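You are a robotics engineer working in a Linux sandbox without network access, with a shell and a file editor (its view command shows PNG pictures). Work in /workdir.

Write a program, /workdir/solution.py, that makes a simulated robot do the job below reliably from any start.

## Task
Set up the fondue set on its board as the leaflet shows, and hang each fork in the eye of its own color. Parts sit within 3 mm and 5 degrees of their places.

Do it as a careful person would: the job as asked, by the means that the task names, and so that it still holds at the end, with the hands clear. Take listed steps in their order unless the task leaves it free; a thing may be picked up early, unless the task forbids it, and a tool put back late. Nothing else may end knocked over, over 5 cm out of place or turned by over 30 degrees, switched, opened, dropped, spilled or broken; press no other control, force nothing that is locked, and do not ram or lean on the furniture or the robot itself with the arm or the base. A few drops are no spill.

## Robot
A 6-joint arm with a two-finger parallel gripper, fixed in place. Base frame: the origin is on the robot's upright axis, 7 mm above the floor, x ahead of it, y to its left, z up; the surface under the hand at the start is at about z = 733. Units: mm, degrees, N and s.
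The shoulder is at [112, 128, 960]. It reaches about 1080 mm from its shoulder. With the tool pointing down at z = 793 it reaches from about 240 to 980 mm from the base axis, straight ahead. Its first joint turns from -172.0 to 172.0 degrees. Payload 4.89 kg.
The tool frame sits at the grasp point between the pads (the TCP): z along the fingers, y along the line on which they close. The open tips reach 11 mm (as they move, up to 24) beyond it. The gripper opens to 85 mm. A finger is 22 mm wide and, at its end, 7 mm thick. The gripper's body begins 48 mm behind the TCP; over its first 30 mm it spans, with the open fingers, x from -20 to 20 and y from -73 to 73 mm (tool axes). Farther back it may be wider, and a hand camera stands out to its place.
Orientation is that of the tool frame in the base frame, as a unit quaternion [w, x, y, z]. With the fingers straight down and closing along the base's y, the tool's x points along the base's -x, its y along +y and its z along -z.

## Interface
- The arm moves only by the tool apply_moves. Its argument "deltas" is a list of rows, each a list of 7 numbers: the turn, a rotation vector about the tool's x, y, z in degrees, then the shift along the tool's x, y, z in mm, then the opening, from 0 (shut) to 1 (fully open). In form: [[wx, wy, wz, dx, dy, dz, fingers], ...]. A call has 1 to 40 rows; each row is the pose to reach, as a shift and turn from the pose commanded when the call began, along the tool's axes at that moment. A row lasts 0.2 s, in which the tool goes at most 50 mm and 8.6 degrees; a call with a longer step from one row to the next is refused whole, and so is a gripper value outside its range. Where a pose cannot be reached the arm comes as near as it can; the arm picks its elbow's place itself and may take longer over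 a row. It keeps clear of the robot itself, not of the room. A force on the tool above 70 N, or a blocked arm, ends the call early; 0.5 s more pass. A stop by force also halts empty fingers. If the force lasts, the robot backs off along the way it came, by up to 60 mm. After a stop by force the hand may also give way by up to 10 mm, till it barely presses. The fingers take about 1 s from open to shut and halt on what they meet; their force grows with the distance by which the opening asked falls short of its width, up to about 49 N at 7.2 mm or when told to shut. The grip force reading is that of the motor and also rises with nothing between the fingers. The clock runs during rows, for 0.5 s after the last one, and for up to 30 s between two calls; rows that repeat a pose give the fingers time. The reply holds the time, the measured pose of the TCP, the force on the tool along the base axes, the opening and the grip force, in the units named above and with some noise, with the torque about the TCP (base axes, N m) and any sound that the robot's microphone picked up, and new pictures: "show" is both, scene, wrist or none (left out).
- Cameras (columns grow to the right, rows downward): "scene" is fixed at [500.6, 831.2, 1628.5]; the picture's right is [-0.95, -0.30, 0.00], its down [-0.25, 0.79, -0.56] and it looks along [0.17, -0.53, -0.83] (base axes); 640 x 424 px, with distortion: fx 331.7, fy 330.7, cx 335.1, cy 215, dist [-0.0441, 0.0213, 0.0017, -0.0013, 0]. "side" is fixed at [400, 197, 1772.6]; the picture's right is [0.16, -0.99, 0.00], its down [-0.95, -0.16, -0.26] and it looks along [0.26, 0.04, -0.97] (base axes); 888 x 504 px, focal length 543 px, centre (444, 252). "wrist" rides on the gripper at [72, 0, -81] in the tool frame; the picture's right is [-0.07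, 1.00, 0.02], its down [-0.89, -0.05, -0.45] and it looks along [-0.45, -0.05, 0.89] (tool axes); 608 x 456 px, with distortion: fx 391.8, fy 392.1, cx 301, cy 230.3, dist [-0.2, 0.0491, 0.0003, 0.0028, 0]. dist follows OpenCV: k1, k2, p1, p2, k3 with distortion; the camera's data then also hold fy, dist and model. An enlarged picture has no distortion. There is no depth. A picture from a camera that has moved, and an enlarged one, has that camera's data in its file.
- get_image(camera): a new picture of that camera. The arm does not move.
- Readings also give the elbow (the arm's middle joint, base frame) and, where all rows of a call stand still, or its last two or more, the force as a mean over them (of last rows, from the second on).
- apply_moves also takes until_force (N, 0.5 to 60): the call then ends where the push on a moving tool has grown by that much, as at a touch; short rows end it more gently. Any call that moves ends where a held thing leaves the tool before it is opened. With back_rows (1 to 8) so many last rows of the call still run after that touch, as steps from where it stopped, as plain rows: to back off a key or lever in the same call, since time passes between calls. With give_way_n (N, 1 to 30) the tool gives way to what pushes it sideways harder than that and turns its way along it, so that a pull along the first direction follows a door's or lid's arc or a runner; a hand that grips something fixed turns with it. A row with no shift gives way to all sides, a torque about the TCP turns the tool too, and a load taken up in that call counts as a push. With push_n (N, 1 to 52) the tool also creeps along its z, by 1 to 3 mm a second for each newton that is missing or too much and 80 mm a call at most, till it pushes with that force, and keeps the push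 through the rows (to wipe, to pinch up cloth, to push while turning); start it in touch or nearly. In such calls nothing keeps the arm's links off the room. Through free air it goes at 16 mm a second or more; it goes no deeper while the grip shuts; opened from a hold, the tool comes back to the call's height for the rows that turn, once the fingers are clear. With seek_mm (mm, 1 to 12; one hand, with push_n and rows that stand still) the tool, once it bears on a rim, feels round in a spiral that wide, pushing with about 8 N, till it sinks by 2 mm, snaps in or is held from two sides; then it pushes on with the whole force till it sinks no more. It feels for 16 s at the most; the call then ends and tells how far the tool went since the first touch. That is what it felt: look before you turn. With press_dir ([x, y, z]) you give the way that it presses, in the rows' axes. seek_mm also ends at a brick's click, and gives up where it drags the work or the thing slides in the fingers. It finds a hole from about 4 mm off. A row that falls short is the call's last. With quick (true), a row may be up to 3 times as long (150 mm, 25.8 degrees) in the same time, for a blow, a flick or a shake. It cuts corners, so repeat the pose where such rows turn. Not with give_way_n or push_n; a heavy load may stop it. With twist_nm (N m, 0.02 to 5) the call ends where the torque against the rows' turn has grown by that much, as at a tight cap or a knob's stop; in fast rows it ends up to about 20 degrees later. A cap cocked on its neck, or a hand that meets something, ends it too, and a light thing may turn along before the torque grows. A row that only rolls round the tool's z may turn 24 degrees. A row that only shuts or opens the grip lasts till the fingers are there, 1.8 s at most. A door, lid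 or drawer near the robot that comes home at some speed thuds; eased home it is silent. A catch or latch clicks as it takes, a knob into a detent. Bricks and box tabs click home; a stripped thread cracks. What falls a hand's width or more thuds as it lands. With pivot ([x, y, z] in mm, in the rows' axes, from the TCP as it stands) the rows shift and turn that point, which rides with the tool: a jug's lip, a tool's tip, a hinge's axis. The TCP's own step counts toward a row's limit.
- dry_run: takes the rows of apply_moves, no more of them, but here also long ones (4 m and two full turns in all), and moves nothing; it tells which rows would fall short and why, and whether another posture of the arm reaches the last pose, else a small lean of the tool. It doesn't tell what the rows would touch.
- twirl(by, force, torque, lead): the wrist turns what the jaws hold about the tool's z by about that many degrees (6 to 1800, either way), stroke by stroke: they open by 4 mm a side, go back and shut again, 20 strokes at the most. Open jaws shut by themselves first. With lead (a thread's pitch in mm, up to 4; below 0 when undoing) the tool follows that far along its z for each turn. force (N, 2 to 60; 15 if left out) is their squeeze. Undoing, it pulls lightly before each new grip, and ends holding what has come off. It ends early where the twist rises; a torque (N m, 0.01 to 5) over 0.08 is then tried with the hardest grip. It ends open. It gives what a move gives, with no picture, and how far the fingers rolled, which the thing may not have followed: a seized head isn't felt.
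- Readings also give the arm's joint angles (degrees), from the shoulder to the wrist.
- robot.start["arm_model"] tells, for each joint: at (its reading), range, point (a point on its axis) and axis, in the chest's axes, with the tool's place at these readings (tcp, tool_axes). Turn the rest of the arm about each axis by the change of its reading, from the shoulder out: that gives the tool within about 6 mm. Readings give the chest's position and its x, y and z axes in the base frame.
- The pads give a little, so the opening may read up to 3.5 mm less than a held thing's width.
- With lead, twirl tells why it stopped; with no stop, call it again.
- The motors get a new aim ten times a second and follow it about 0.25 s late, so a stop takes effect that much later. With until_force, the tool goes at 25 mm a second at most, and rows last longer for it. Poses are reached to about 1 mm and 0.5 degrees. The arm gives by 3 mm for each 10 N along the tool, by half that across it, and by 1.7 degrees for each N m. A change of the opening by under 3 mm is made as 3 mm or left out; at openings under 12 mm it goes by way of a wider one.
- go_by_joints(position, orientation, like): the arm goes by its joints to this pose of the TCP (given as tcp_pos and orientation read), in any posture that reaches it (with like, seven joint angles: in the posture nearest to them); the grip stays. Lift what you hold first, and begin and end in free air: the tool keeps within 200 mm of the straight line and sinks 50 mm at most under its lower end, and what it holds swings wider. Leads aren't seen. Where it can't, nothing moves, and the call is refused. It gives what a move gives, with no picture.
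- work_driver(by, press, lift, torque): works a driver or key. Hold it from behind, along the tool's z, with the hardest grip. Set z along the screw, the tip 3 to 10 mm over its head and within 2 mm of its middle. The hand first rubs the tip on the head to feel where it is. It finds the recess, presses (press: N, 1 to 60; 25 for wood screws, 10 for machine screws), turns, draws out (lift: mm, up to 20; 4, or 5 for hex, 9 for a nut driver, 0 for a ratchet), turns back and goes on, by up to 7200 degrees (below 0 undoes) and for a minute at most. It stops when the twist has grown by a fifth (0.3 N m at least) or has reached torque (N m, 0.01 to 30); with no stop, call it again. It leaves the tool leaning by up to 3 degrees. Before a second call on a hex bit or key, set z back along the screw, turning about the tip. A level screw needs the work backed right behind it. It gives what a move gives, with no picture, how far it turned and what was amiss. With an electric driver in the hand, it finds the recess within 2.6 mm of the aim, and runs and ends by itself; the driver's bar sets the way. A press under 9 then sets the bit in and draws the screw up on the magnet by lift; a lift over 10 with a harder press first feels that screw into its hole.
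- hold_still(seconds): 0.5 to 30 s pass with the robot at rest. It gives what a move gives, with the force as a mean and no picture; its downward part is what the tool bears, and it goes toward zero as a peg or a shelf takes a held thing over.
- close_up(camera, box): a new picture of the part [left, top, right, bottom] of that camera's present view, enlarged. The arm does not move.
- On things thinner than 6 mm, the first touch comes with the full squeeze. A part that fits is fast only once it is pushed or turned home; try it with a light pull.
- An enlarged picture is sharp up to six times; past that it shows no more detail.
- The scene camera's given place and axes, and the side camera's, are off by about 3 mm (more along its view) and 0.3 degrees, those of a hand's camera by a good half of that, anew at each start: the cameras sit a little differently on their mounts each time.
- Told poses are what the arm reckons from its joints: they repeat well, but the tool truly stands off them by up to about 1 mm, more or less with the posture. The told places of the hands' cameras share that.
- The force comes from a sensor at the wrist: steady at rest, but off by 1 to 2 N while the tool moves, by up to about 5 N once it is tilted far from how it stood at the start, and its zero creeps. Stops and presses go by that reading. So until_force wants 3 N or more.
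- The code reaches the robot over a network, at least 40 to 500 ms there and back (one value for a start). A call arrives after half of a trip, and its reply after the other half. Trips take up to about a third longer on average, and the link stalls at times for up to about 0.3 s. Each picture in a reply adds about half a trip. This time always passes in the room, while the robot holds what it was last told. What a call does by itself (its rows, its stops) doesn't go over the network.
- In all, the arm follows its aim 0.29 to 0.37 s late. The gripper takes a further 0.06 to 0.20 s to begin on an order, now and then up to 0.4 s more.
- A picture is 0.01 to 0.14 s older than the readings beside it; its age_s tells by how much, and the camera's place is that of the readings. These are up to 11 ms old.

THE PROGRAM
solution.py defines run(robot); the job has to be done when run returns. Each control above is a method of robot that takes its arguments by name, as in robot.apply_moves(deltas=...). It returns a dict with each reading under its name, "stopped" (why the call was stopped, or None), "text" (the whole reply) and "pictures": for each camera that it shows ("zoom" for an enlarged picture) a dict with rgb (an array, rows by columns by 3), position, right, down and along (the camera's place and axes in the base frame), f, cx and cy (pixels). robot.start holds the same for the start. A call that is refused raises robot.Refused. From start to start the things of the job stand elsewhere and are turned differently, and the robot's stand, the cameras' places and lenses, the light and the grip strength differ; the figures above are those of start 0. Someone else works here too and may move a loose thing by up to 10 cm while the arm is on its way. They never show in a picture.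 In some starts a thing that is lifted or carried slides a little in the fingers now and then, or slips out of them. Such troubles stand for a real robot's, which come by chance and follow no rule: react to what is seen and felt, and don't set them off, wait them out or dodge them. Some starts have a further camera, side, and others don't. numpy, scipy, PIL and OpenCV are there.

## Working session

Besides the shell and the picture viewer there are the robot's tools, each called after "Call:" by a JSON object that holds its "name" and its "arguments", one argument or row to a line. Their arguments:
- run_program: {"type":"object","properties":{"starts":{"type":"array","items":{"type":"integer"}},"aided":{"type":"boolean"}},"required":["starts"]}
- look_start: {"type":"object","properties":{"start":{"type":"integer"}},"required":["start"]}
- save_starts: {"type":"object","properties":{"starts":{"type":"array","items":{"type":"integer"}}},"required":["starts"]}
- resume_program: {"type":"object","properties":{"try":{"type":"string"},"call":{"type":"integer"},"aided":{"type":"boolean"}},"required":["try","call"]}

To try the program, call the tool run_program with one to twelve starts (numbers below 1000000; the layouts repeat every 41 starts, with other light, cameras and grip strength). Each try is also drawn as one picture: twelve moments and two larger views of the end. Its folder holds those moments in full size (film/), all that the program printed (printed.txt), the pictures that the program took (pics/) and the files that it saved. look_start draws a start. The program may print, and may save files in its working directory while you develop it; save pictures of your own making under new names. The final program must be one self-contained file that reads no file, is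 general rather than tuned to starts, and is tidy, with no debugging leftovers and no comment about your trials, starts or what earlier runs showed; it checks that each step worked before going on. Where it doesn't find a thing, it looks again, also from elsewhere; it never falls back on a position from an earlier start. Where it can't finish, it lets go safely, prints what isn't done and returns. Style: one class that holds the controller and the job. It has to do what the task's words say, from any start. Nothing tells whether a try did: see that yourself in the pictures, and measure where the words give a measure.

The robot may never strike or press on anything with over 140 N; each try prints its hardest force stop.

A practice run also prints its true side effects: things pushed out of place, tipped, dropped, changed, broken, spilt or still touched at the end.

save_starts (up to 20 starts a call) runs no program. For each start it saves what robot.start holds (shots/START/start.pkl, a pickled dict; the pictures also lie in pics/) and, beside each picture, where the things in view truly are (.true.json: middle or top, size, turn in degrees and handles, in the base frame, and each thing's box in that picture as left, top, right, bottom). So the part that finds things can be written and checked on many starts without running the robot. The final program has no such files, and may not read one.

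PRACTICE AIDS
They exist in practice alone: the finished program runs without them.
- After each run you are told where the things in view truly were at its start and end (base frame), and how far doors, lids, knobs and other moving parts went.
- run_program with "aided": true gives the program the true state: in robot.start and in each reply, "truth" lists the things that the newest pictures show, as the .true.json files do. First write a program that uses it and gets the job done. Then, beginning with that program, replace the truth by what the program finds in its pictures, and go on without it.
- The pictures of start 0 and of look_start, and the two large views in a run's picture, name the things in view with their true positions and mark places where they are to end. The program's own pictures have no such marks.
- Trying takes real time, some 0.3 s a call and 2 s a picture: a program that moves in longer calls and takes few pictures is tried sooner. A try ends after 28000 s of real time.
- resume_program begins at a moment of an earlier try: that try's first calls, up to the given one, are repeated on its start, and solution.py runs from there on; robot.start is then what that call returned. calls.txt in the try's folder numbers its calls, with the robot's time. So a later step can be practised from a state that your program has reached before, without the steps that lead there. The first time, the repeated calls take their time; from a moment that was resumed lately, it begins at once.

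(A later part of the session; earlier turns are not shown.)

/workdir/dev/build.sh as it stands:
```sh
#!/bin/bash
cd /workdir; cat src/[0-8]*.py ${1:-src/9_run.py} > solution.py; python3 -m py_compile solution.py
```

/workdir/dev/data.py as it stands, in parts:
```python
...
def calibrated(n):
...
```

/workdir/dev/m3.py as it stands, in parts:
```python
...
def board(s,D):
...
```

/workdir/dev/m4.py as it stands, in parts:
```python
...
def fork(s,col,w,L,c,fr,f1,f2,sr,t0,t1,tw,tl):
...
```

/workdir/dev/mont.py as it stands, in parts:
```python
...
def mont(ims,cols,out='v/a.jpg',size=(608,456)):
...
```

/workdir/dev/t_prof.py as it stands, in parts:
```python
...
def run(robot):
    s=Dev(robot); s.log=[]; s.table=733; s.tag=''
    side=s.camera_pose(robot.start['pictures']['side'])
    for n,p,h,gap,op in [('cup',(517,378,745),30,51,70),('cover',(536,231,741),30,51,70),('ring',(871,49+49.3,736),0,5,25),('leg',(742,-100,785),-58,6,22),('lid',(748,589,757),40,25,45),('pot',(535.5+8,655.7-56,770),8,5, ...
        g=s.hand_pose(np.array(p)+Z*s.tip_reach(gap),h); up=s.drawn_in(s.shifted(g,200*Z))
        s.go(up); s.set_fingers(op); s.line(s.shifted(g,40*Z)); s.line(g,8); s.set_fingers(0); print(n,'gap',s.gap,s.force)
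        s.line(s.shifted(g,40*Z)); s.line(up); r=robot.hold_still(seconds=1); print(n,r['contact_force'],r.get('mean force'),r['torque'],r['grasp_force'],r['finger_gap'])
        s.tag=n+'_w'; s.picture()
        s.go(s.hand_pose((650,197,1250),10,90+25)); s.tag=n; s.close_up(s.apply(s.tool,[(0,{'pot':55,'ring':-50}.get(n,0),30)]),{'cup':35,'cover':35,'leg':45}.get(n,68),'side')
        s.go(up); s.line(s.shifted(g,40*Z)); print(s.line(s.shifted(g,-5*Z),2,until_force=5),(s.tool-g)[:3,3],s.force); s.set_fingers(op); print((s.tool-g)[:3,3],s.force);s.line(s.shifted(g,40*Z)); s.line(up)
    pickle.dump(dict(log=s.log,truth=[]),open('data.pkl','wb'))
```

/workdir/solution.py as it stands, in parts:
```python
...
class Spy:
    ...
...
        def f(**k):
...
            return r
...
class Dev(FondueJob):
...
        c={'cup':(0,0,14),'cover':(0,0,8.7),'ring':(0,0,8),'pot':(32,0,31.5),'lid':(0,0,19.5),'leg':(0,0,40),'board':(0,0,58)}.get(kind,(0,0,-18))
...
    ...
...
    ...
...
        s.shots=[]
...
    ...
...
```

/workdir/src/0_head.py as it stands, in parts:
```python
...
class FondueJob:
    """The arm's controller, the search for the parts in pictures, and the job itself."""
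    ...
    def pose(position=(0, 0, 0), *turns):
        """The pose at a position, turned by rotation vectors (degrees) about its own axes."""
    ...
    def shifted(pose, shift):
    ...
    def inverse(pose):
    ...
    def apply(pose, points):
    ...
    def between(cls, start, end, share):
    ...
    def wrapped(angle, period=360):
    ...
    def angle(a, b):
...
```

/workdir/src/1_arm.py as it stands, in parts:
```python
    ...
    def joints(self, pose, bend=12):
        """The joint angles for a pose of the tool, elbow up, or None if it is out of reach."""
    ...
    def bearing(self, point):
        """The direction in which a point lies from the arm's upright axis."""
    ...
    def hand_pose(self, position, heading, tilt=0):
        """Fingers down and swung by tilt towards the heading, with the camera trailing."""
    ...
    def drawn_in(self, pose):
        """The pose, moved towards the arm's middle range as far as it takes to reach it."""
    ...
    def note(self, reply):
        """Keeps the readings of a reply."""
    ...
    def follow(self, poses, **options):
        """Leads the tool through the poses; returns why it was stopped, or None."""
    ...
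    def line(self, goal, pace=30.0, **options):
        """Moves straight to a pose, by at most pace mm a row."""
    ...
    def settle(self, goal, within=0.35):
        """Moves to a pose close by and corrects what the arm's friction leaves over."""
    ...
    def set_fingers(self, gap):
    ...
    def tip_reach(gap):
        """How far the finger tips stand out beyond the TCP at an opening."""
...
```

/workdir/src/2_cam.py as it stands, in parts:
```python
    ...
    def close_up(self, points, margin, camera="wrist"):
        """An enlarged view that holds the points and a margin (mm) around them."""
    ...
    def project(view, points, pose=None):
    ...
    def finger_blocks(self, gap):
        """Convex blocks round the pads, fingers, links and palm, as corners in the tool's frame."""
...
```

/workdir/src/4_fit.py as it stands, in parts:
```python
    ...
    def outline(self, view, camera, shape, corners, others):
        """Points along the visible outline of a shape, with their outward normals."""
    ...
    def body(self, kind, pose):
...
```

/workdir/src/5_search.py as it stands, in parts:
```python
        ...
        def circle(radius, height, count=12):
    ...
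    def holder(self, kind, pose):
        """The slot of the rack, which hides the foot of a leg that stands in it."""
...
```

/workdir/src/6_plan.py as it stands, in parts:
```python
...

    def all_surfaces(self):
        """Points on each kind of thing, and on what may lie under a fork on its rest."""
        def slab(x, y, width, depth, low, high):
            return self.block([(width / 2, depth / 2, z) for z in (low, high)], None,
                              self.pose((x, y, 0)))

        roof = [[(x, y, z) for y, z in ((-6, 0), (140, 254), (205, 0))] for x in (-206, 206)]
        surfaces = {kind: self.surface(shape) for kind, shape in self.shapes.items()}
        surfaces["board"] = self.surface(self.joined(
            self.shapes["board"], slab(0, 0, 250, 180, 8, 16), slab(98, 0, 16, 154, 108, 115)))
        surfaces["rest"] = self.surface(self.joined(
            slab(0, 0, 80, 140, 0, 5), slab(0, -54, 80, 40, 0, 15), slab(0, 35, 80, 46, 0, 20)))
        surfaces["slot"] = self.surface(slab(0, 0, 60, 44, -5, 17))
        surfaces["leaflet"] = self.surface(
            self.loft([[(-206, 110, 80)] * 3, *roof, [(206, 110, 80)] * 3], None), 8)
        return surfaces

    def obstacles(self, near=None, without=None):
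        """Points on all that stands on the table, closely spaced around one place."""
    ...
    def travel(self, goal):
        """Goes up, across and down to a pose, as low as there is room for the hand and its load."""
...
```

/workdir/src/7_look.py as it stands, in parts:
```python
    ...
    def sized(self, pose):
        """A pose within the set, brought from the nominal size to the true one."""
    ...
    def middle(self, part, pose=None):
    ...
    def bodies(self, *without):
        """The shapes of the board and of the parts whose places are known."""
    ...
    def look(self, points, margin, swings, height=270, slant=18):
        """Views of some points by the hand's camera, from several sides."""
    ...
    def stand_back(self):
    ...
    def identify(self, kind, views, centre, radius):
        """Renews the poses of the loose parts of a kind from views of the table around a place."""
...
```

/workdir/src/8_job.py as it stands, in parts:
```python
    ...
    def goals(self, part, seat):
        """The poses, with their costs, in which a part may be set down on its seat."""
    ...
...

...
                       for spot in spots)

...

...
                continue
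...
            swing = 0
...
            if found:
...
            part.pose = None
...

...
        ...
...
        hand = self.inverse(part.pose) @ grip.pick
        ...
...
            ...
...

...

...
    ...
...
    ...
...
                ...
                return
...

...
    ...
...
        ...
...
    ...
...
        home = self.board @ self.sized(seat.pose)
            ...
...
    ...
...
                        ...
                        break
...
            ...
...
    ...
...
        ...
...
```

```bash
cd /workdir && cat >> src/8_job.py <<'E'
    def fork_order(self, seats):
        """The eyes in the order in which the hand, leaning along their bar, meets no hung fork."""
        points = self.obstacles()

        def effort(order):
            spots = [self.apply(self.board, (seat.pose[:3, 3] + 32 * Z) * self.scale)
                     for seat in order]
            heading = self.heading(spots[0] - spots[-1])
            return sum(min(self.effort(self.hand_pose(spot, heading, 55), 20, points, 115), 70)
                       for spot in spots)

        return min(seats, seats[::-1], key=effort)

    def find(self, kind):
        """A loose part of a kind and the views from which its pose has just been measured."""
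        loose = [part for part in self.parts if part.kind == kind and not part.placed]
        for _ in range(5):
            part = min((part for part in loose if part.pose is not None), default=None,
                       key=lambda part: np.hypot(*part.pose[:2, 3]) - 1000 * part.fallen)
            if part is None:
                loose[0].fallen = True
                self.survey()
                continue
            centre, corners = self.middle(part), self.body(kind, part.pose)[1]
            swing = 0
            if self.holder(kind, part.pose):
                swing = 0.7 * self.wrapped(self.heading(part.pose[:, 0]) - self.bearing(centre), 180)
            views = self.look(corners, 40, (swing - 30, swing + 30))
            found = self.identify(kind, views, centre, 60)
            if found:
                for other in self.SEARCH_ORDER:
                    if other != kind and other.split()[-1] == kind.split()[-1]:
                        self.identify(other, views, centre, 75)
                return part if any(part is other for other in found) else found[0], views
            views = self.look([centre], 300, (35, -35), height=360, slant=22)
            part.pose = None
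            if not self.identify(kind, views, centre, 200):
                self.decoys.append((kind, centre))
        raise LookupError(f"the {kind} was not found")

    def take(self, part, views, grip):
        """Grips a part, if it still lies where it was seen, and lifts it."""
        self.opening = self.FULL_GAP
        self.travel(self.shifted(grip.pick, self.HOVER * Z))
        view = self.close_up(self.body(part.kind, part.pose)[1], 10)
        others = self.bodies(part) + self.holder(part.kind, part.pose)
        turn = 0 if part.kind in self.ROUND else 1
        fit = self.fit([*views, view], part.kind, part.pose, (1, 1, 0.3, 0, 0, turn), (2, 1), others)
        if fit.supports[-1] < 0.3 and fit.seen[-1] > 20:
            raise RuntimeError("it no longer lies where it was seen")
        hand = self.inverse(part.pose) @ grip.pick
        part.pose, grip.pick = fit.pose, fit.pose @ hand
        self.set_fingers(grip.gap)
        if not self.line(self.shifted(grip.pick, 32 * Z), pace=5, until_force=6):
            self.settle(self.shifted(grip.pick, 32 * Z))
            self.line(grip.pick, pace=4, until_force=6)
        if self.tool[2, 3] > grip.pick[2, 3] + 2.5:
            raise RuntimeError("the fingers met something on their way down")
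        self.set_fingers(0)
        if not -3.5 < self.gap - grip.width < 3:
            self.set_fingers(grip.gap)
            raise RuntimeError("the fingers did not close on it")
        offset = (self.inverse(self.tool) @ grip.pick)[:3, 3] * (1, 0, 1)
        self.held, self.grip = part, self.pose(offset) @ self.inverse(hand)
        part.placed = False

    def carry(self, pose, grip):
        """Takes the held part to a pose."""
        goal = pose @ self.inverse(self.grip)
        if self.joints(goal, bend=5) is None:
            raise RuntimeError("it can't be brought there as it lies in the fingers")
        self.travel(goal)
        if self.gap < grip.width - 3.5:
            raise RuntimeError("it has left the fingers")

    def measure_grip(self):
        """Sees how the part lies in the fingers; returns by how far it has slid (mm)."""
        part, before = self.held, self.tool @ self.grip
        corners, others = self.body(part.kind, before)[1], self.bodies(part)
        views = [self.close_up(corners, 25, camera) for camera in ("wrist", *self.fixed)]
        pads = self.tool @ self.pose((self.tip_reach(self.gap) - 8) * Z)
        best = self.fit(views, part.kind, before, (0.4, 0.3, 0.3, 0.5, 0.7, 0.7), (2, 1, 0.7),
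                        others, pads)
        if best.support < 0.8:
            for drop, swing in itertools.product((0, 6), (0, -8, 8)):
                start = self.shifted(pads @ self.turn(swing * Y) @ self.inverse(pads) @ before,
                                     -drop * Z)
                fit = self.fit(views, part.kind, start, (4, 0.3, 4, 1.5, 6, 2), (8, 5, 3, 1.5, 0.7),
                               others, pads)
                fit.support -= 0.08
                best = max(best, fit, key=lambda fit: fit.support)
        if best.support < 0.3:
            return 0
        self.grip = self.inverse(self.tool) @ best.pose
        return np.linalg.norm(self.body(part.kind, best.pose)[1] - corners, axis=1).max()

    def lower(self, pose, force):
        """Lowers the held part till it bears; returns how far above the pose it then is."""
        goal = pose @ self.inverse(self.grip)
        self.line(self.shifted(goal, -5 * Z), pace=2.5, until_force=force)
        return self.tool[2, 3] - goal[2, 3]

    def insert(self, grip, depth):
        """Brings the held part over its goal, lines it up and lowers it till it is seated."""
        for attempt in range(3):
            for _ in range(3):
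                self.carry(self.shifted(grip.goal, (depth + 18) * Z), grip)
                if self.measure_grip() < 2:
                    break
            self.settle(self.shifted(grip.goal, (depth + 5) * Z) @ self.inverse(self.grip))
            short = self.lower(grip.goal, 6)
            if 1 < short < depth - 0.5:
                short = self.lower(grip.goal, 12)
            if short < 1.8:
                return
        raise RuntimeError("it did not go into its place")

    def twist(self, grip):
        """Turns a fork in its eye."""
        start, end = self.shifted(self.held.pose, 2 * Z), self.shifted(grip.goal, 2 * Z)
        self.follow([self.between(start, end, share) @ self.inverse(self.grip)
                     for share in np.linspace(0, 1, 28)])
        self.lower(grip.goal, 4)

    def release(self, gap):
        if self.held:
            self.held.pose, self.held = self.tool @ self.grip, None
        self.set_fingers(gap)
        self.rise(self.HOVER)

    def rise(self, height):
        goal = self.drawn_in(self.shifted(self.aim, height * Z))
        stopped = goal is not None and self.line(goal, pace=12)
        if stopped and self.held:
            raise RuntimeError(stopped)

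    def recover(self, grip):
        """After a setback: puts back what is still held, and gets the hand clear."""
        if self.held is None:
            self.rise(self.HOVER)
            return
        part = self.held
        try:
            if self.gap > grip.width - 3.5:
                self.rise(30)
                self.travel(self.shifted(grip.pick, 40 * Z))
                self.line(grip.pick, pace=3, until_force=5)
        except RuntimeError as setback:
            print(f"{part.kind}: {setback}")
        self.release(grip.gap)
        part.fallen, part.pose[2, 3] = True, self.table

    def examine(self, part, seat):
        """Measures a part that was set down: whether it is on its seat, and how far off in turn."""
        home = self.board @ self.sized(seat.pose)
        views = self.look(self.body(part.kind, part.pose)[1], 15, (-45, 45), height=290)
        turn = 0 if part.kind in self.ROUND else 4
        fits = [self.fit(views, part.kind, part.pose, (play, play, play, play, play, turn), reaches,
                         self.bodies(part))
                for play, reaches in ((0.5, (2, 1, 0.7)), (5, (8, 5, 3, 1.5, 0.7)))]
        fit = fits[int(fits[1].support > fits[0].support + 0.1)]
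        if fit.support < 0.3:
            part.fallen, part.pose[2, 3] = True, self.table
            raise RuntimeError("it is not where it was set down")
        part.pose, error = fit.pose, self.inverse(home) @ fit.pose
        part.placed = np.linalg.norm(error[:3, 3]) < 2.7 and self.angle(error[:3, 2], Z) < 4.5
        period = 360 if part.kind == "pot" else 180
        return abs(self.wrapped(self.heading(error[:, 0]), period)) if turn else 0

    def install(self, seat):
        """Brings a part to its seat, trying again after setbacks; returns whether it sits there."""
        part, views, turns = None, [], 0
        for _ in range(8):
            grip = None
            try:
                if part is None:
                    part, views = self.find(seat.kind)
                hanging = part.placed and part.kind.endswith("fork")
                depth = seat.depth * self.scale
                grip = self.plan(part, self.goals(part, seat), 0 if hanging else depth + 18)
                if grip is None:
                    if part.placed:
                        break
                    raise RuntimeError("there is no way to grip it")
                self.take(part, views, grip)
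                if hanging:
                    self.twist(grip)
                else:
                    self.rise(40)
                    self.insert(grip, depth)
                self.release(grip.gap)
                part.pose, views, turns = grip.goal, [], turns + 1
                if (self.examine(part, seat) < 3.5 or turns > 3) and part.placed:
                    break
            except RuntimeError as setback:
                print(f"{seat.kind}: {setback}")
                self.recover(grip)
                if part and not part.placed:
                    part = None
        seat.part = part if part and part.placed else None
        return seat.part is not None

    def run(self):
        seats = self.seats()
        try:
            self.find_board()
            self.survey()
            seats = self.seats()
            if all(self.install(seat) for seat in seats[:-4]):
                for seat in self.fork_order(seats[-4:]):
                    self.install(seat)
            self.stand_back()
        except (LookupError, RuntimeError, self.robot.Refused) as trouble:
            print(f"Giving up: {trouble}")
        undone = [seat.kind for seat in seats if seat.part is None]
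        print(f"Not done: {', '.join(undone)}" if undone else "The fondue set is set up.")
E
cat > src/9_run.py <<'E'


def run(robot):
    FondueJob(robot).run()
E
sed -i 's/width, (2 \* half + 2.5, 2 \* half - 1.4))/width, (15.5, 11.6, 6.8) if fork else (2 * half - 1.4,))/' src/6_plan.py
cat > dev/log_tail.py <<'E'

import pickle, time, sys, traceback
np.set_printoptions(suppress=True, precision=1, linewidth=200)
class Spy:
    def __init__(s, robot): s.r=robot; s.start=robot.start; s.Refused=robot.Refused; s.truth=robot.start.get('truth') or []; s.n=0; s.time=0; s.log=open('log.txt','w',buffering=1); s.cpu=0
    def __getattr__(s, n):
        def f(**k):
            r=getattr(s.r,n)(**k); s.n+=1; s.time=r.get('time',s.time)
            if r.get('truth'): names={t['name'] for t in r['truth']}; s.truth=[t for t in s.truth if t['name'] not in names]+r['truth']
            if r.get('stopped'): print(f'    #{s.n} stop', r['stopped'][:40 if 'as was asked' in r['stopped'] else 300], r.get('contact_force'), 'gap', r.get('finger_gap'), 'tcp', r.get('tcp_pos'), file=s.log)
            return r
        return f
class Dev(FondueJob):
    def L(s,*a): print(f'#{s.robot.n} t{s.robot.time:.0f} c{time.process_time():.0f}',*a,file=s.robot.log)
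    def err(s,kind,P):
        c={'cup':(0,0,14),'cover':(0,0,8.7),'ring':(0,0,8),'pot':(32,0,31.5),'lid':(0,0,19.5),'leg':(0,0,40),'board':(0,0,58)}.get(kind,(0,0,-18))
        T=[t for t in s.robot.truth if t['name'].replace('fondue ','').endswith(kind)]
        if not T or P is None: return '-'
        m=s.apply(P,np.array(c)*s.scale); t=min(T,key=lambda t:np.linalg.norm(t['centre']-m))
        return f"err{m-t['centre']} tilt {s.angle(P[:3,2],Z):.1f}/{t['tilt']} yaw {s.heading(P[:,0]):.0f}/{t['yaw']:.0f}"
    def fit(s,views,kind,pose,*a,**k):
        r=super().fit(views,kind,pose,*a,**k); s.lastviews=views; s.fits=getattr(s,'fits',[])[-30:]+[r]; return r
    def state(s):
        return pickle.dumps({k:v for k,v in s.__dict__.items() if k not in('robot','shapes','surfaces','lastviews','fits','shots')})
    def snap(s,tag,state,views,things,**extra):
        name=f'{s.robot.n:03d}_{tag}'.replace(' ','_'); ims=[]
        for v in views:
            o=(255*(v.rgb[...,::-1]/255)**.75).astype(np.uint8).copy(); o[v.usable==0]=o[v.usable==0]//4*3+np.uint8([50,0,0])
            for kind,P in things:
                if P is None: continue
                for p in s.outline(v,v.pose,*s.body(kind,P),()).pixels.round().astype(int): o[p[1],p[0]]=(255,255,0)
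            ims.append(cv2.resize(o,(o.shape[1]*456//o.shape[0],456)))
        if ims: cv2.imwrite(name+'.jpg',np.hstack(ims),[1,88])
        V=[dict(v.__dict__,maps={},rgb=cv2.imencode('.jpg',v.rgb,[1,97,cv2.IMWRITE_JPEG_SAMPLING_FACTOR,cv2.IMWRITE_JPEG_SAMPLING_FACTOR_444])[1],usable=cv2.imencode('.png',v.usable)[1]) for v in views]
        pickle.dump(dict(state=state,views=V,truth=s.robot.truth,**extra),open(name+'.pkl','wb'))
    def view_of(s,*a):
        v=super().view_of(*a); s.shots=getattr(s,'shots',[])[-15:]+[v]; return v
    def find_board(s):
        s.shots=[]
        try: super().find_board(); s.L('board',s.err('board',s.board),'k %.3f'%s.scale,'table %.1f'%s.table,'trim',s.trim['wrist'][:3,3])
        finally: s.snap('board',s.state(),s.shots,[('board',s.board)])
    def touch_board(s):
        h=super().touch_board(); s.L('touch-seen %.2f'%(h-s.table-16*s.scale)); return h
    def survey(s,*a):
        s.shots=[]; st=s.state(); super().survey(*a); s.snap('survey',st,s.shots,[(p.kind,p.pose) for p in s.parts])
        s.L('survey missing',[p.kind for p in s.parts if p.pose is None],'leaflet',s.leaflet and round(s.leaflet.support,2),'fixed',s.fixed,'scenery',len(s.scenery))
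    def find(s,kind):
        s.shots=[]; st=s.state(); p=None
        try: p,v=super().find(kind); s.L('FIND',kind,s.err(kind,p.pose)); return p,v
        finally: s.snap('find_'+kind,st,s.shots,[(kind,p and p.pose)],kind=kind)
    def plan(s,part,*a,**k):
        g=super().plan(part,*a,**k); s.L('  plan',part.kind,g and 'cost %.0f/%.0f tilt %.0f gap %.0f'%(g.cost,g.total,s.angle(g.pick[:3,2],-Z),g.gap)); return g
    def take(s,part,views,grip):
        s.shots=[]; s.fits=[]
        try: super().take(part,views,grip)
        finally: s.L('  take',s.fits and np.array(s.fits[-1].supports)*100,s.err(part.kind,part.pose),'gap %.1f/%.1f'%(s.gap,grip.width),s.force); s.snap('take_'+part.kind,s.state(),s.shots,[(part.kind,part.pose)])
    def measure_grip(s,*a):
        s.shots=[]; s.fits=[]; st=s.state(); e=s.tool@s.grip; g=s.grip; r=super().measure_grip(*a); k=s.held.kind
        s.L('  held slid %.1f'%r,[int(f.support*100) for f in s.fits],'prior',s.err(k,e),'post',s.err(k,s.tool@s.grip)); s.snap('held_'+k,st,s.shots,[(k,s.tool@s.grip)]); return r
    def lower(s,pose,*a,**k):
        r=super().lower(pose,*a,**k); s.L('  lower short %.1f'%r,'xy',((s.tool@s.grip)-pose)[:2,3],'F',s.force); return r
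    def examine(s,part,seat):
        s.shots=[]; s.fits=[]; st=s.state()
        try: return super().examine(part,seat)
        finally:
            home=s.board@s.sized(seat.pose); s.L('  examine',part.placed,[int(f.support*100) for f in s.fits],'off',part.pose is not None and (s.inverse(home)@part.pose)[:3,3],s.err(part.kind,part.pose))
            s.snap('exam_'+part.kind,st,s.shots,[(part.kind,part.pose)],seat=seat,index=[p is part for p in s.parts].index(True))
    def recover(s,*a):
        s.L('SETBACK',str(sys.exc_info()[1])[:200]); return super().recover(*a)
def run(robot):
    s=Dev(Spy(robot))
    try: s.run()
    finally: s.L('end')
E
dev/build.sh dev/log_tail.py
```

```text
(no output)
```

Call:
{"name": "run_program", "arguments": {
  "starts": [6,4],
  "aided": true
}}

```text
start 6: the program ran to its end; ended at 264 s after 113 calls; force stops 1, the hardest at 70 N; side effects: none; picture: runs/009_start6/film.png
truly, at the start (base frame, mm): fondue board middle [643.0, 148.0, 794.0], turned -99.0 degrees; burner cup middle [843.0, 219.0, 751.0], turned -149.0 degrees; burner cover middle [679.0, 329.0, 745.0], turned 152.0 degrees; stand leg middle [724.0, -231.0, 781.0], turned 63.0 degrees; stand leg middle [759.0, -249.0, 781.0], turned 63.0 degrees; stand leg middle [794.0, -267.0, 781.0], turned 62.0 degrees; stand ring middle [749.0, -91.0, 745.0], turned -93.0 degrees; fondue pot middle [637.0, 468.0, 768.0], turned -20.0 degrees; pot lid middle [840.0, 356.0, 756.0], turned 91.0 degrees; green fondue fork middle [564.0, -134.0, 757.0], turned -110.0 degrees; red fondue fork middle [552.0, -170.0, 757.0], turned -108.0 degrees; blue fondue fork middle [580.0, -84.0, 757.0], turned -108.0 degrees; yellow fondue fork middle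 [594.0, -42.0, 757.0], turned -108.0 degrees; leg rack middle [759.0, -249.0, 748.0], turned -27.0 degrees; fork rest middle [554.0, -100.0, 746.0], turned -108.0 degrees
truly, at the end (base frame, mm): fondue board middle [643.0, 148.0, 794.0], turned -99.0 degrees; burner cup middle [843.0, 219.0, 751.0], turned -149.0 degrees; burner cover middle [679.0, 329.0, 745.0], turned 152.0 degrees; stand leg middle [724.0, -231.0, 781.0], turned 63.0 degrees; stand leg middle [759.0, -249.0, 781.0], turned 63.0 degrees; stand leg middle [794.0, -267.0, 781.0], turned 62.0 degrees; stand ring middle [749.0, -91.0, 745.0], turned -93.0 degrees; fondue pot middle [637.0, 468.0, 768.0], turned -20.0 degrees; pot lid middle [840.0, 356.0, 756.0], turned 91.0 degrees; green fondue fork middle [564.0, -134.0, 757.0], turned -110.0 degrees; red fondue fork middle [552.0, -170.0, 757.0], turned -108.0 degrees; blue fondue fork middle [580.0, -84.0, 757.0], turned -108.0 degrees; yellow fondue fork middle [594.0, -42.0, 757.0], turned -108.0 degrees; fork rest middle [554.0, -100.0, 746.0], turned -108.0 degrees
Giving up: the cup was not found
Not done: cup, cover, leg, leg, leg, ring, pot, lid, blue fork, green fork, yellow fork, red fork

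start 4: the program ran to its end; ended at 215 s after 95 calls; force stops 1, the hardest at 70 N; side effects: none; picture: runs/009_start4/film.png
truly, at the start (base frame, mm): fondue board middle [709.0, 234.0, 798.0], turned -106.0 degrees; burner cup middle [546.0, 183.0, 758.0], turned 85.0 degrees; burner cover middle [530.0, 332.0, 753.0], turned 51.0 degrees; stand leg middle [840.0, -115.0, 786.0], turned 101.0 degrees; stand leg middle [877.0, -108.0, 786.0], turned -78.0 degrees; stand leg middle [913.0, -101.0, 786.0], turned -80.0 degrees; stand ring middle [835.0, 72.0, 752.0], turned 25.0 degrees; fondue pot middle [552.0, 531.0, 774.0], turned 111.0 degrees; pot lid middle [748.0, 538.0, 763.0], turned 10.0 degrees; green fondue fork middle [645.0, -109.0, 766.0], turned -85.0 degrees; red fondue fork middle [648.0, -79.0, 766.0], turned -91.0 degrees; blue fondue fork middle [649.0, 16.0, 766.0], turned -83.0 degrees; yellow fondue fork middle [644.0, -20.0, 766.0], turned -81.0 degrees; fork rest middle [628.0, -58.0, 754.0], turned -91.0 degrees
truly, at the end (base frame, mm): fondue board middle [709.0, 234.0, 798.0], turned -106.0 degrees; burner cup middle [546.0, 183.0, 758.0], turned 85.0 degrees; burner cover middle [530.0, 332.0, 753.0], turned 51.0 degrees; stand leg middle [840.0, -115.0, 786.0], turned 101.0 degrees; stand leg middle [877.0, -108.0, 786.0], turned -78.0 degrees; stand leg middle [913.0, -101.0, 786.0], turned -80.0 degrees; stand ring middle [835.0, 72.0, 752.0], turned 25.0 degrees; fondue pot middle [552.0, 531.0, 774.0], turned 111.0 degrees; pot lid middle [748.0, 538.0, 763.0], turned 10.0 degrees; green fondue fork middle [645.0, -109.0, 766.0], turned -85.0 degrees; red fondue fork middle [648.0,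 -79.0, 766.0], turned -91.0 degrees; blue fondue fork middle [649.0, 16.0, 766.0], turned -83.0 degrees; yellow fondue fork middle [644.0, -20.0, 766.0], turned -81.0 degrees; fork rest middle [628.0, -58.0, 754.0], turned -91.0 degrees
Giving up: the cup was not found
Not done: cup, cover, leg, leg, leg, ring, pot, lid, blue fork, green fork, yellow fork, red fork
```

```bash
cd /workdir; ls runs/009_start6 | head -30; cat runs/009_start{6,4}/log.txt | cut -c1-420; head -20 runs/009_start6/calls.txt | cut -c1-200
```

```text
011_board.jpg
011_board.pkl
028_survey.jpg
028_survey.pkl
045_survey.jpg
045_survey.pkl
062_survey.jpg
062_survey.pkl
079_survey.jpg
079_survey.pkl
096_survey.jpg
096_survey.pkl
113_find_cup.jpg
113_find_cup.pkl
113_survey.jpg
113_survey.pkl
calls.txt
film
film.png
log.txt
pics
printed.txt
solution.py
    #10 stop stopped in row 12: the force on the tool passed its limit at 70 N (the readings are from after the stop); the commanded pose is now the measured one [-0.3, -0.6, 1.0] gap 20.5 tcp [711.9, 234.4, 776.8]
#11 t26 c2 touch-seen 2.52
#11 t26 c2 board err[0.3 0.6 0.2] tilt 0.0/0 yaw -99/-99 k 0.999 table 736.3 trim [-0.   1.6 -0.8]
#28 t66 c16 survey missing ['cup', 'leg', 'leg'] leaflet 0.55 fixed ['scene', 'side'] scenery 18212
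#45 t105 c32 survey missing ['cup', 'leg', 'leg'] leaflet 0.88 fixed ['scene', 'side'] scenery 17988
#62 t144 c47 survey missing ['cup', 'leg', 'leg'] leaflet 0.53 fixed ['scene', 'side'] scenery 17876
#79 t184 c63 survey missing ['cup', 'leg', 'leg'] leaflet 0.9 fixed ['scene', 'side'] scenery 18324
#96 t224 c79 survey missing ['cup', 'leg', 'leg'] leaflet 0.53 fixed ['scene', 'side'] scenery 18044
#113 t263 c95 survey missing ['cup', 'leg', 'leg'] leaflet 0.9 fixed ['scene', 'side'] scenery 18380
#113 t263 c95 end
    #10 stop stopped in row 7: the force on the tool passed its limit at 70 N (the readings are from after the stop); the commanded pose is now the measured one [0.3, -0.5, 2.0] gap 20.5 tcp [784.9, 306.9, 783.6]
#11 t25 c2 touch-seen 5.53
#11 t25 c2 board err[ 1.1  0.5 -0.3] tilt 0.0/0 yaw -106/-106 k 0.923 table 744.2 trim [-1.3  1.6 -0.2]
#28 t64 c15 survey missing ['cup'] leaflet 0.7 fixed ['scene', 'side'] scenery 8468
#45 t104 c31 survey missing ['cup'] leaflet 0.85 fixed ['scene', 'side'] scenery 8468
#62 t144 c47 survey missing [] leaflet 0.68 fixed ['scene', 'side'] scenery 8412
#95 t215 c66 survey missing ['cup', 'leg'] leaflet 0.86 fixed ['scene', 'side'] scenery 8916
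#95 t215 c66 end
1 0.4 s get_image
2 5.3 s apply_moves
3 5.5 s close_up
4 10.9 s apply_moves
5 11.1 s close_up
6 14.8 s apply_moves
7 15.0 s close_up
8 21.1 s apply_moves
9 22.0 s apply_moves
10 24.9 s apply_moves
11 25.9 s apply_moves
12 31.8 s apply_moves
13 32.0 s get_image
14 35.1 s apply_moves
15 35.3 s get_image
16 37.7 s apply_moves
17 37.9 s get_image
18 41.0 s apply_moves
19 41.1 s get_image
20 44.8 s apply_moves
```

```bash
cd /workdir && cat > dev/x_tail.py <<'E'

def run(robot):
    s=FondueJob(robot); s.opening=20; top=s.tool.copy(); z0=776.8
    at=lambda h: s.shifted(top,(z0+h-top[2,3])*Z)
    print(s.tool[:3,3],s.gap)
    s.line(at(3))
    for i in range(7):
        r=robot.apply_moves(deltas=[[0,0,0,0,0,1,20/85]]); s.note(r); print('step',i+1,round(s.tool[2,3]-z0,2),r['contact_force'],s.gap)
        if abs(r['contact_force'][2])>25 or r['stopped']: break
    s.note(robot.apply_moves(deltas=[[0,0,0,0,0,-12,20/85]])); s.aim=s.tool.copy()
    for pace,f in ((0.6,4),(1.2,4),(2,4),(2,6),(3,6),(4.5,6)):
        s.line(at(8)); t=robot.hold_still(seconds=.5)['time']
        n=int(12/pace); r=robot.apply_moves(deltas=[[0,0,0,0,0,pace*(i+1),20/85] for i in range(n)],until_force=f); s.note(r); s.aim=s.tool.copy()
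        print(pace,f,round(r['time']-t,1),round(s.tool[2,3]-z0,2),r['contact_force'],r['stopped'])
    s.line(at(20))
E
dev/build.sh dev/x_tail.py; python3 -c "
import cv2,numpy as np
a=cv2.imread('runs/009_start6/028_survey.jpg'); cv2.imwrite('v/a.jpg',cv2.resize(np.vstack([a[:,:1824],a[:,1824:3648]]),None,fx=.85,fy=.85,interpolation=cv2.INTER_AREA))"
```

```text
(no output)
```

Call:
{"name": "resume_program", "arguments": {
  "try": "009_start6",
  "call": 9
}}

```text
start 6: the program crashed; ended at 22 s after 0 calls; force stops 0; side effects: none; picture: runs/010_start6/film.png
truly, at the start (base frame, mm): fondue board middle [643.0, 148.0, 794.0], turned -99.0 degrees; burner cup middle [843.0, 219.0, 751.0], turned -149.0 degrees; burner cover middle [679.0, 329.0, 745.0], turned 152.0 degrees; stand leg middle [724.0, -231.0, 781.0], turned 63.0 degrees; stand leg middle [759.0, -249.0, 781.0], turned 63.0 degrees; stand leg middle [794.0, -267.0, 781.0], turned 62.0 degrees; stand ring middle [749.0, -91.0, 745.0], turned -93.0 degrees; fondue pot middle [637.0, 468.0, 768.0], turned -20.0 degrees; pot lid middle [840.0, 356.0, 756.0], turned 91.0 degrees; green fondue fork middle [564.0, -134.0, 757.0], turned -110.0 degrees; red fondue fork middle [552.0, -170.0, 757.0], turned -108.0 degrees; blue fondue fork middle [580.0, -84.0, 757.0], turned -108.0 degrees; yellow fondue fork middle [594.0, -42.0, 757.0], turned -108.0 degrees; leg rack middle [759.0, -249.0, 748.0], turned -27.0 degrees; fork rest middle [554.0, -100.0, 746.0], turned -108.0 degrees
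truly, at the end (base frame, mm): fondue board middle [643.0, 148.0, 794.0], turned -99.0 degrees; burner cup middle [843.0, 219.0, 751.0], turned -149.0 degrees; burner cover middle [679.0, 329.0, 745.0], turned 152.0 degrees; stand leg middle [724.0, -231.0, 781.0], turned 63.0 degrees; stand leg middle [759.0, -249.0, 781.0], turned 63.0 degrees; stand leg middle [794.0, -267.0, 781.0], turned 62.0 degrees; stand ring middle [749.0, -91.0, 745.0], turned -93.0 degrees; fondue pot middle [637.0, 468.0, 768.0], turned -20.0 degrees; pot lid middle [840.0, 356.0, 756.0], turned 91.0 degrees; green fondue fork middle [564.0, -134.0, 757.0], turned -110.0 degrees; red fondue fork middle [552.0, -170.0, 757.0], turned -108.0 degrees; blue fondue fork middle [580.0, -84.0, 757.0], turned -108.0 degrees; yellow fondue fork middle [594.0, -42.0, 757.0], turned -108.0 degrees; fondue leaflet middle [1013.0, 7.0, 859.0], turned -106.0 degrees; fork rest middle [554.0, -100.0, 746.0], turned -108.0 degrees; drip pan middle [762.0, 622.0, 744.0], turned -115.0 degrees
Traceback (most recent call last):
  File "solution.py", line 1440, in run
    s=FondueJob(robot); s.opening=20; top=s.tool.copy(); z0=776.8
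  File "solution.py", line 32, in __init__
    self.mount = self.inverse(self.tool) @ self.camera_pose(pictures["wrist"])
                                                            ~~~~~~~~^^^^^^^^^
KeyError: 'wrist'
```

View /workdir/v/a.jpg

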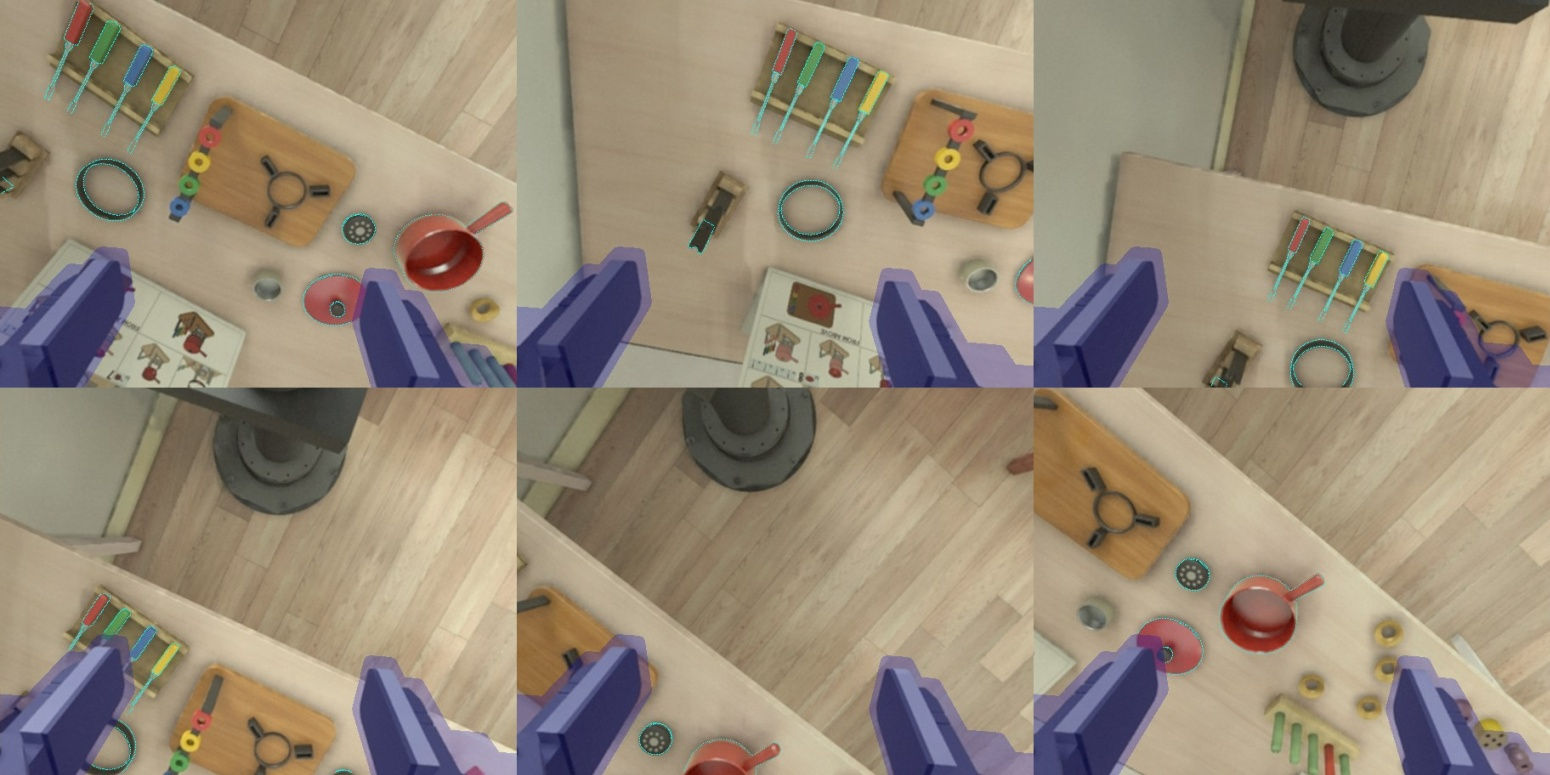

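```bash
cd /workdir && sed -i 's/    s=FondueJob(robot); s.opening=20/    robot.start["pictures"]=robot.get_image(camera="wrist")["pictures"]; s=FondueJob(robot); s.opening=20/' dev/x_tail.py && dev/build.sh dev/x_tail.py
```

```text
(no output)
```

Call:
{"name": "resume_program", "arguments": {
  "try": "009_start6",
  "call": 9
}}

```text
start 6: the program ran to its end; ended at 60 s after 28 calls; force stops 6, the hardest at 70 N; side effects: none; picture: runs/011_start6/film.png
truly, at the start (base frame, mm): fondue board middle [643.0, 148.0, 794.0], turned -99.0 degrees; burner cup middle [843.0, 219.0, 751.0], turned -149.0 degrees; burner cover middle [679.0, 329.0, 745.0], turned 152.0 degrees; stand leg middle [724.0, -231.0, 781.0], turned 63.0 degrees; stand leg middle [759.0, -249.0, 781.0], turned 63.0 degrees; stand leg middle [794.0, -267.0, 781.0], turned 62.0 degrees; stand ring middle [749.0, -91.0, 745.0], turned -93.0 degrees; fondue pot middle [637.0, 468.0, 768.0], turned -20.0 degrees; pot lid middle [840.0, 356.0, 756.0], turned 91.0 degrees; green fondue fork middle [564.0, -134.0, 757.0], turned -110.0 degrees; red fondue fork middle [552.0, -170.0, 757.0], turned -108.0 degrees; blue fondue fork middle [580.0, -84.0, 757.0], turned -108.0 degrees; yellow fondue fork middle [594.0, -42.0, 757.0], turned -108.0 degrees; leg rack middle [759.0, -249.0, 748.0], turned -27.0 degrees; fork rest middle [554.0, -100.0, 746.0], turned -108.0 degrees
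truly, at the end (base frame, mm): fondue board middle [643.0, 148.0, 794.0], turned -99.0 degrees; burner cup middle [843.0, 219.0, 751.0], turned -149.0 degrees; burner cover middle [679.0, 329.0, 745.0], turned 152.0 degrees; stand leg middle [724.0, -231.0, 781.0], turned 63.0 degrees; stand leg middle [759.0, -249.0, 781.0], turned 63.0 degrees; stand leg middle [794.0, -267.0, 781.0], turned 62.0 degrees; stand ring middle [749.0, -91.0, 745.0], turned -93.0 degrees; fondue pot middle [637.0, 468.0, 768.0], turned -20.0 degrees; pot lid middle [840.0, 356.0, 756.0], turned 91.0 degrees; green fondue fork middle [564.0, -134.0, 757.0], turned -110.0 degrees; red fondue fork middle [552.0, -170.0, 757.0], turned -108.0 degrees; blue fondue fork middle [580.0, -84.0, 757.0], turned -108.0 degrees; yellow fondue fork middle [594.0, -42.0, 757.0], turned -108.0 degrees; fondue leaflet middle [1013.0, 7.0, 859.0], turned -106.0 degrees; fork rest middle [554.0, -100.0, 746.0], turned -108.0 degrees; green candle middle [847.0, 605.0, 792.0], turned -97.0 degrees
[712.7 235.  783.1] 20.5
step 1 2.8 [-0.4, -0.1, 0.3] 20.5
step 2 1.8 [-0.1, -0.1, 0.4] 20.5
step 3 0.6 [0.2, -0.2, 0.1] 20.5
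step 4 0.0 [-0.2, -0.2, 0.7] 20.5
step 5 -0.1 [-5.8, -1.1, 18.5] 20.5
step 6 -0.1 [-0.2, 0.5, 0.8] 20.5
0.6 4 4.6 0.8 [-0.1, -0.8, 0.5] stopped in row 20: the force on the tool passed its limit at 70 N (the readings are from after the stop); the commanded pose is now the measured one
1.2 4 3.0 1.0 [0.3, -0.3, 0.3] stopped in row 10: the force on the tool passed its limit at 70 N (the readings are from after the stop); the commanded pose is now the measured one
2 4 1.9 0.0 [-0.3, -0.4, 4.6] None
2 6 1.3 0.3 [0.7, 0.4, 0.2] stopped in row 4: the force on the tool passed its limit at 70 N (the readings are from after the stop); the commanded pose is now the measured one
3 6 1.9 0.0 [-0.3, -0.4, 1.5] stopped in row 4: the force on the tool passed its limit at 70 N (the readings are from after the stop); the commanded pose is now the measured one
4.5 6 1.3 0.0 [-0.7, -0.7, 0.3] None
```

```bash
cd /workdir && dev/build.sh dev/off_tail.py && cat > dev/t3.py <<'E'
from data import *
ims=[]
for n in (3,15,18):
    s,V,T=calibrated(n); v=V['survey'][1]; v.usable[:]=1; tip=s.tip_reach(85)
    o=cv2.resize((255*(v.rgb[...,::-1]/255)**.6).astype(np.uint8),None,fx=3,fy=3,interpolation=cv2.INTER_CUBIC)
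    for b in s.finger_blocks(85)[:4]:
        for p in s.project(v,s.apply(v.tool,b)): cv2.circle(o,(p*3+1).round().astype(int).tolist(),2,(0,255,255),-1)
    ims+=[o[780:1260,100:700],o[780:1260,1150:1750]]
mont(ims,2,size=(600,480))
E
python3 dev/t3.py
```

```text
(no output)
```

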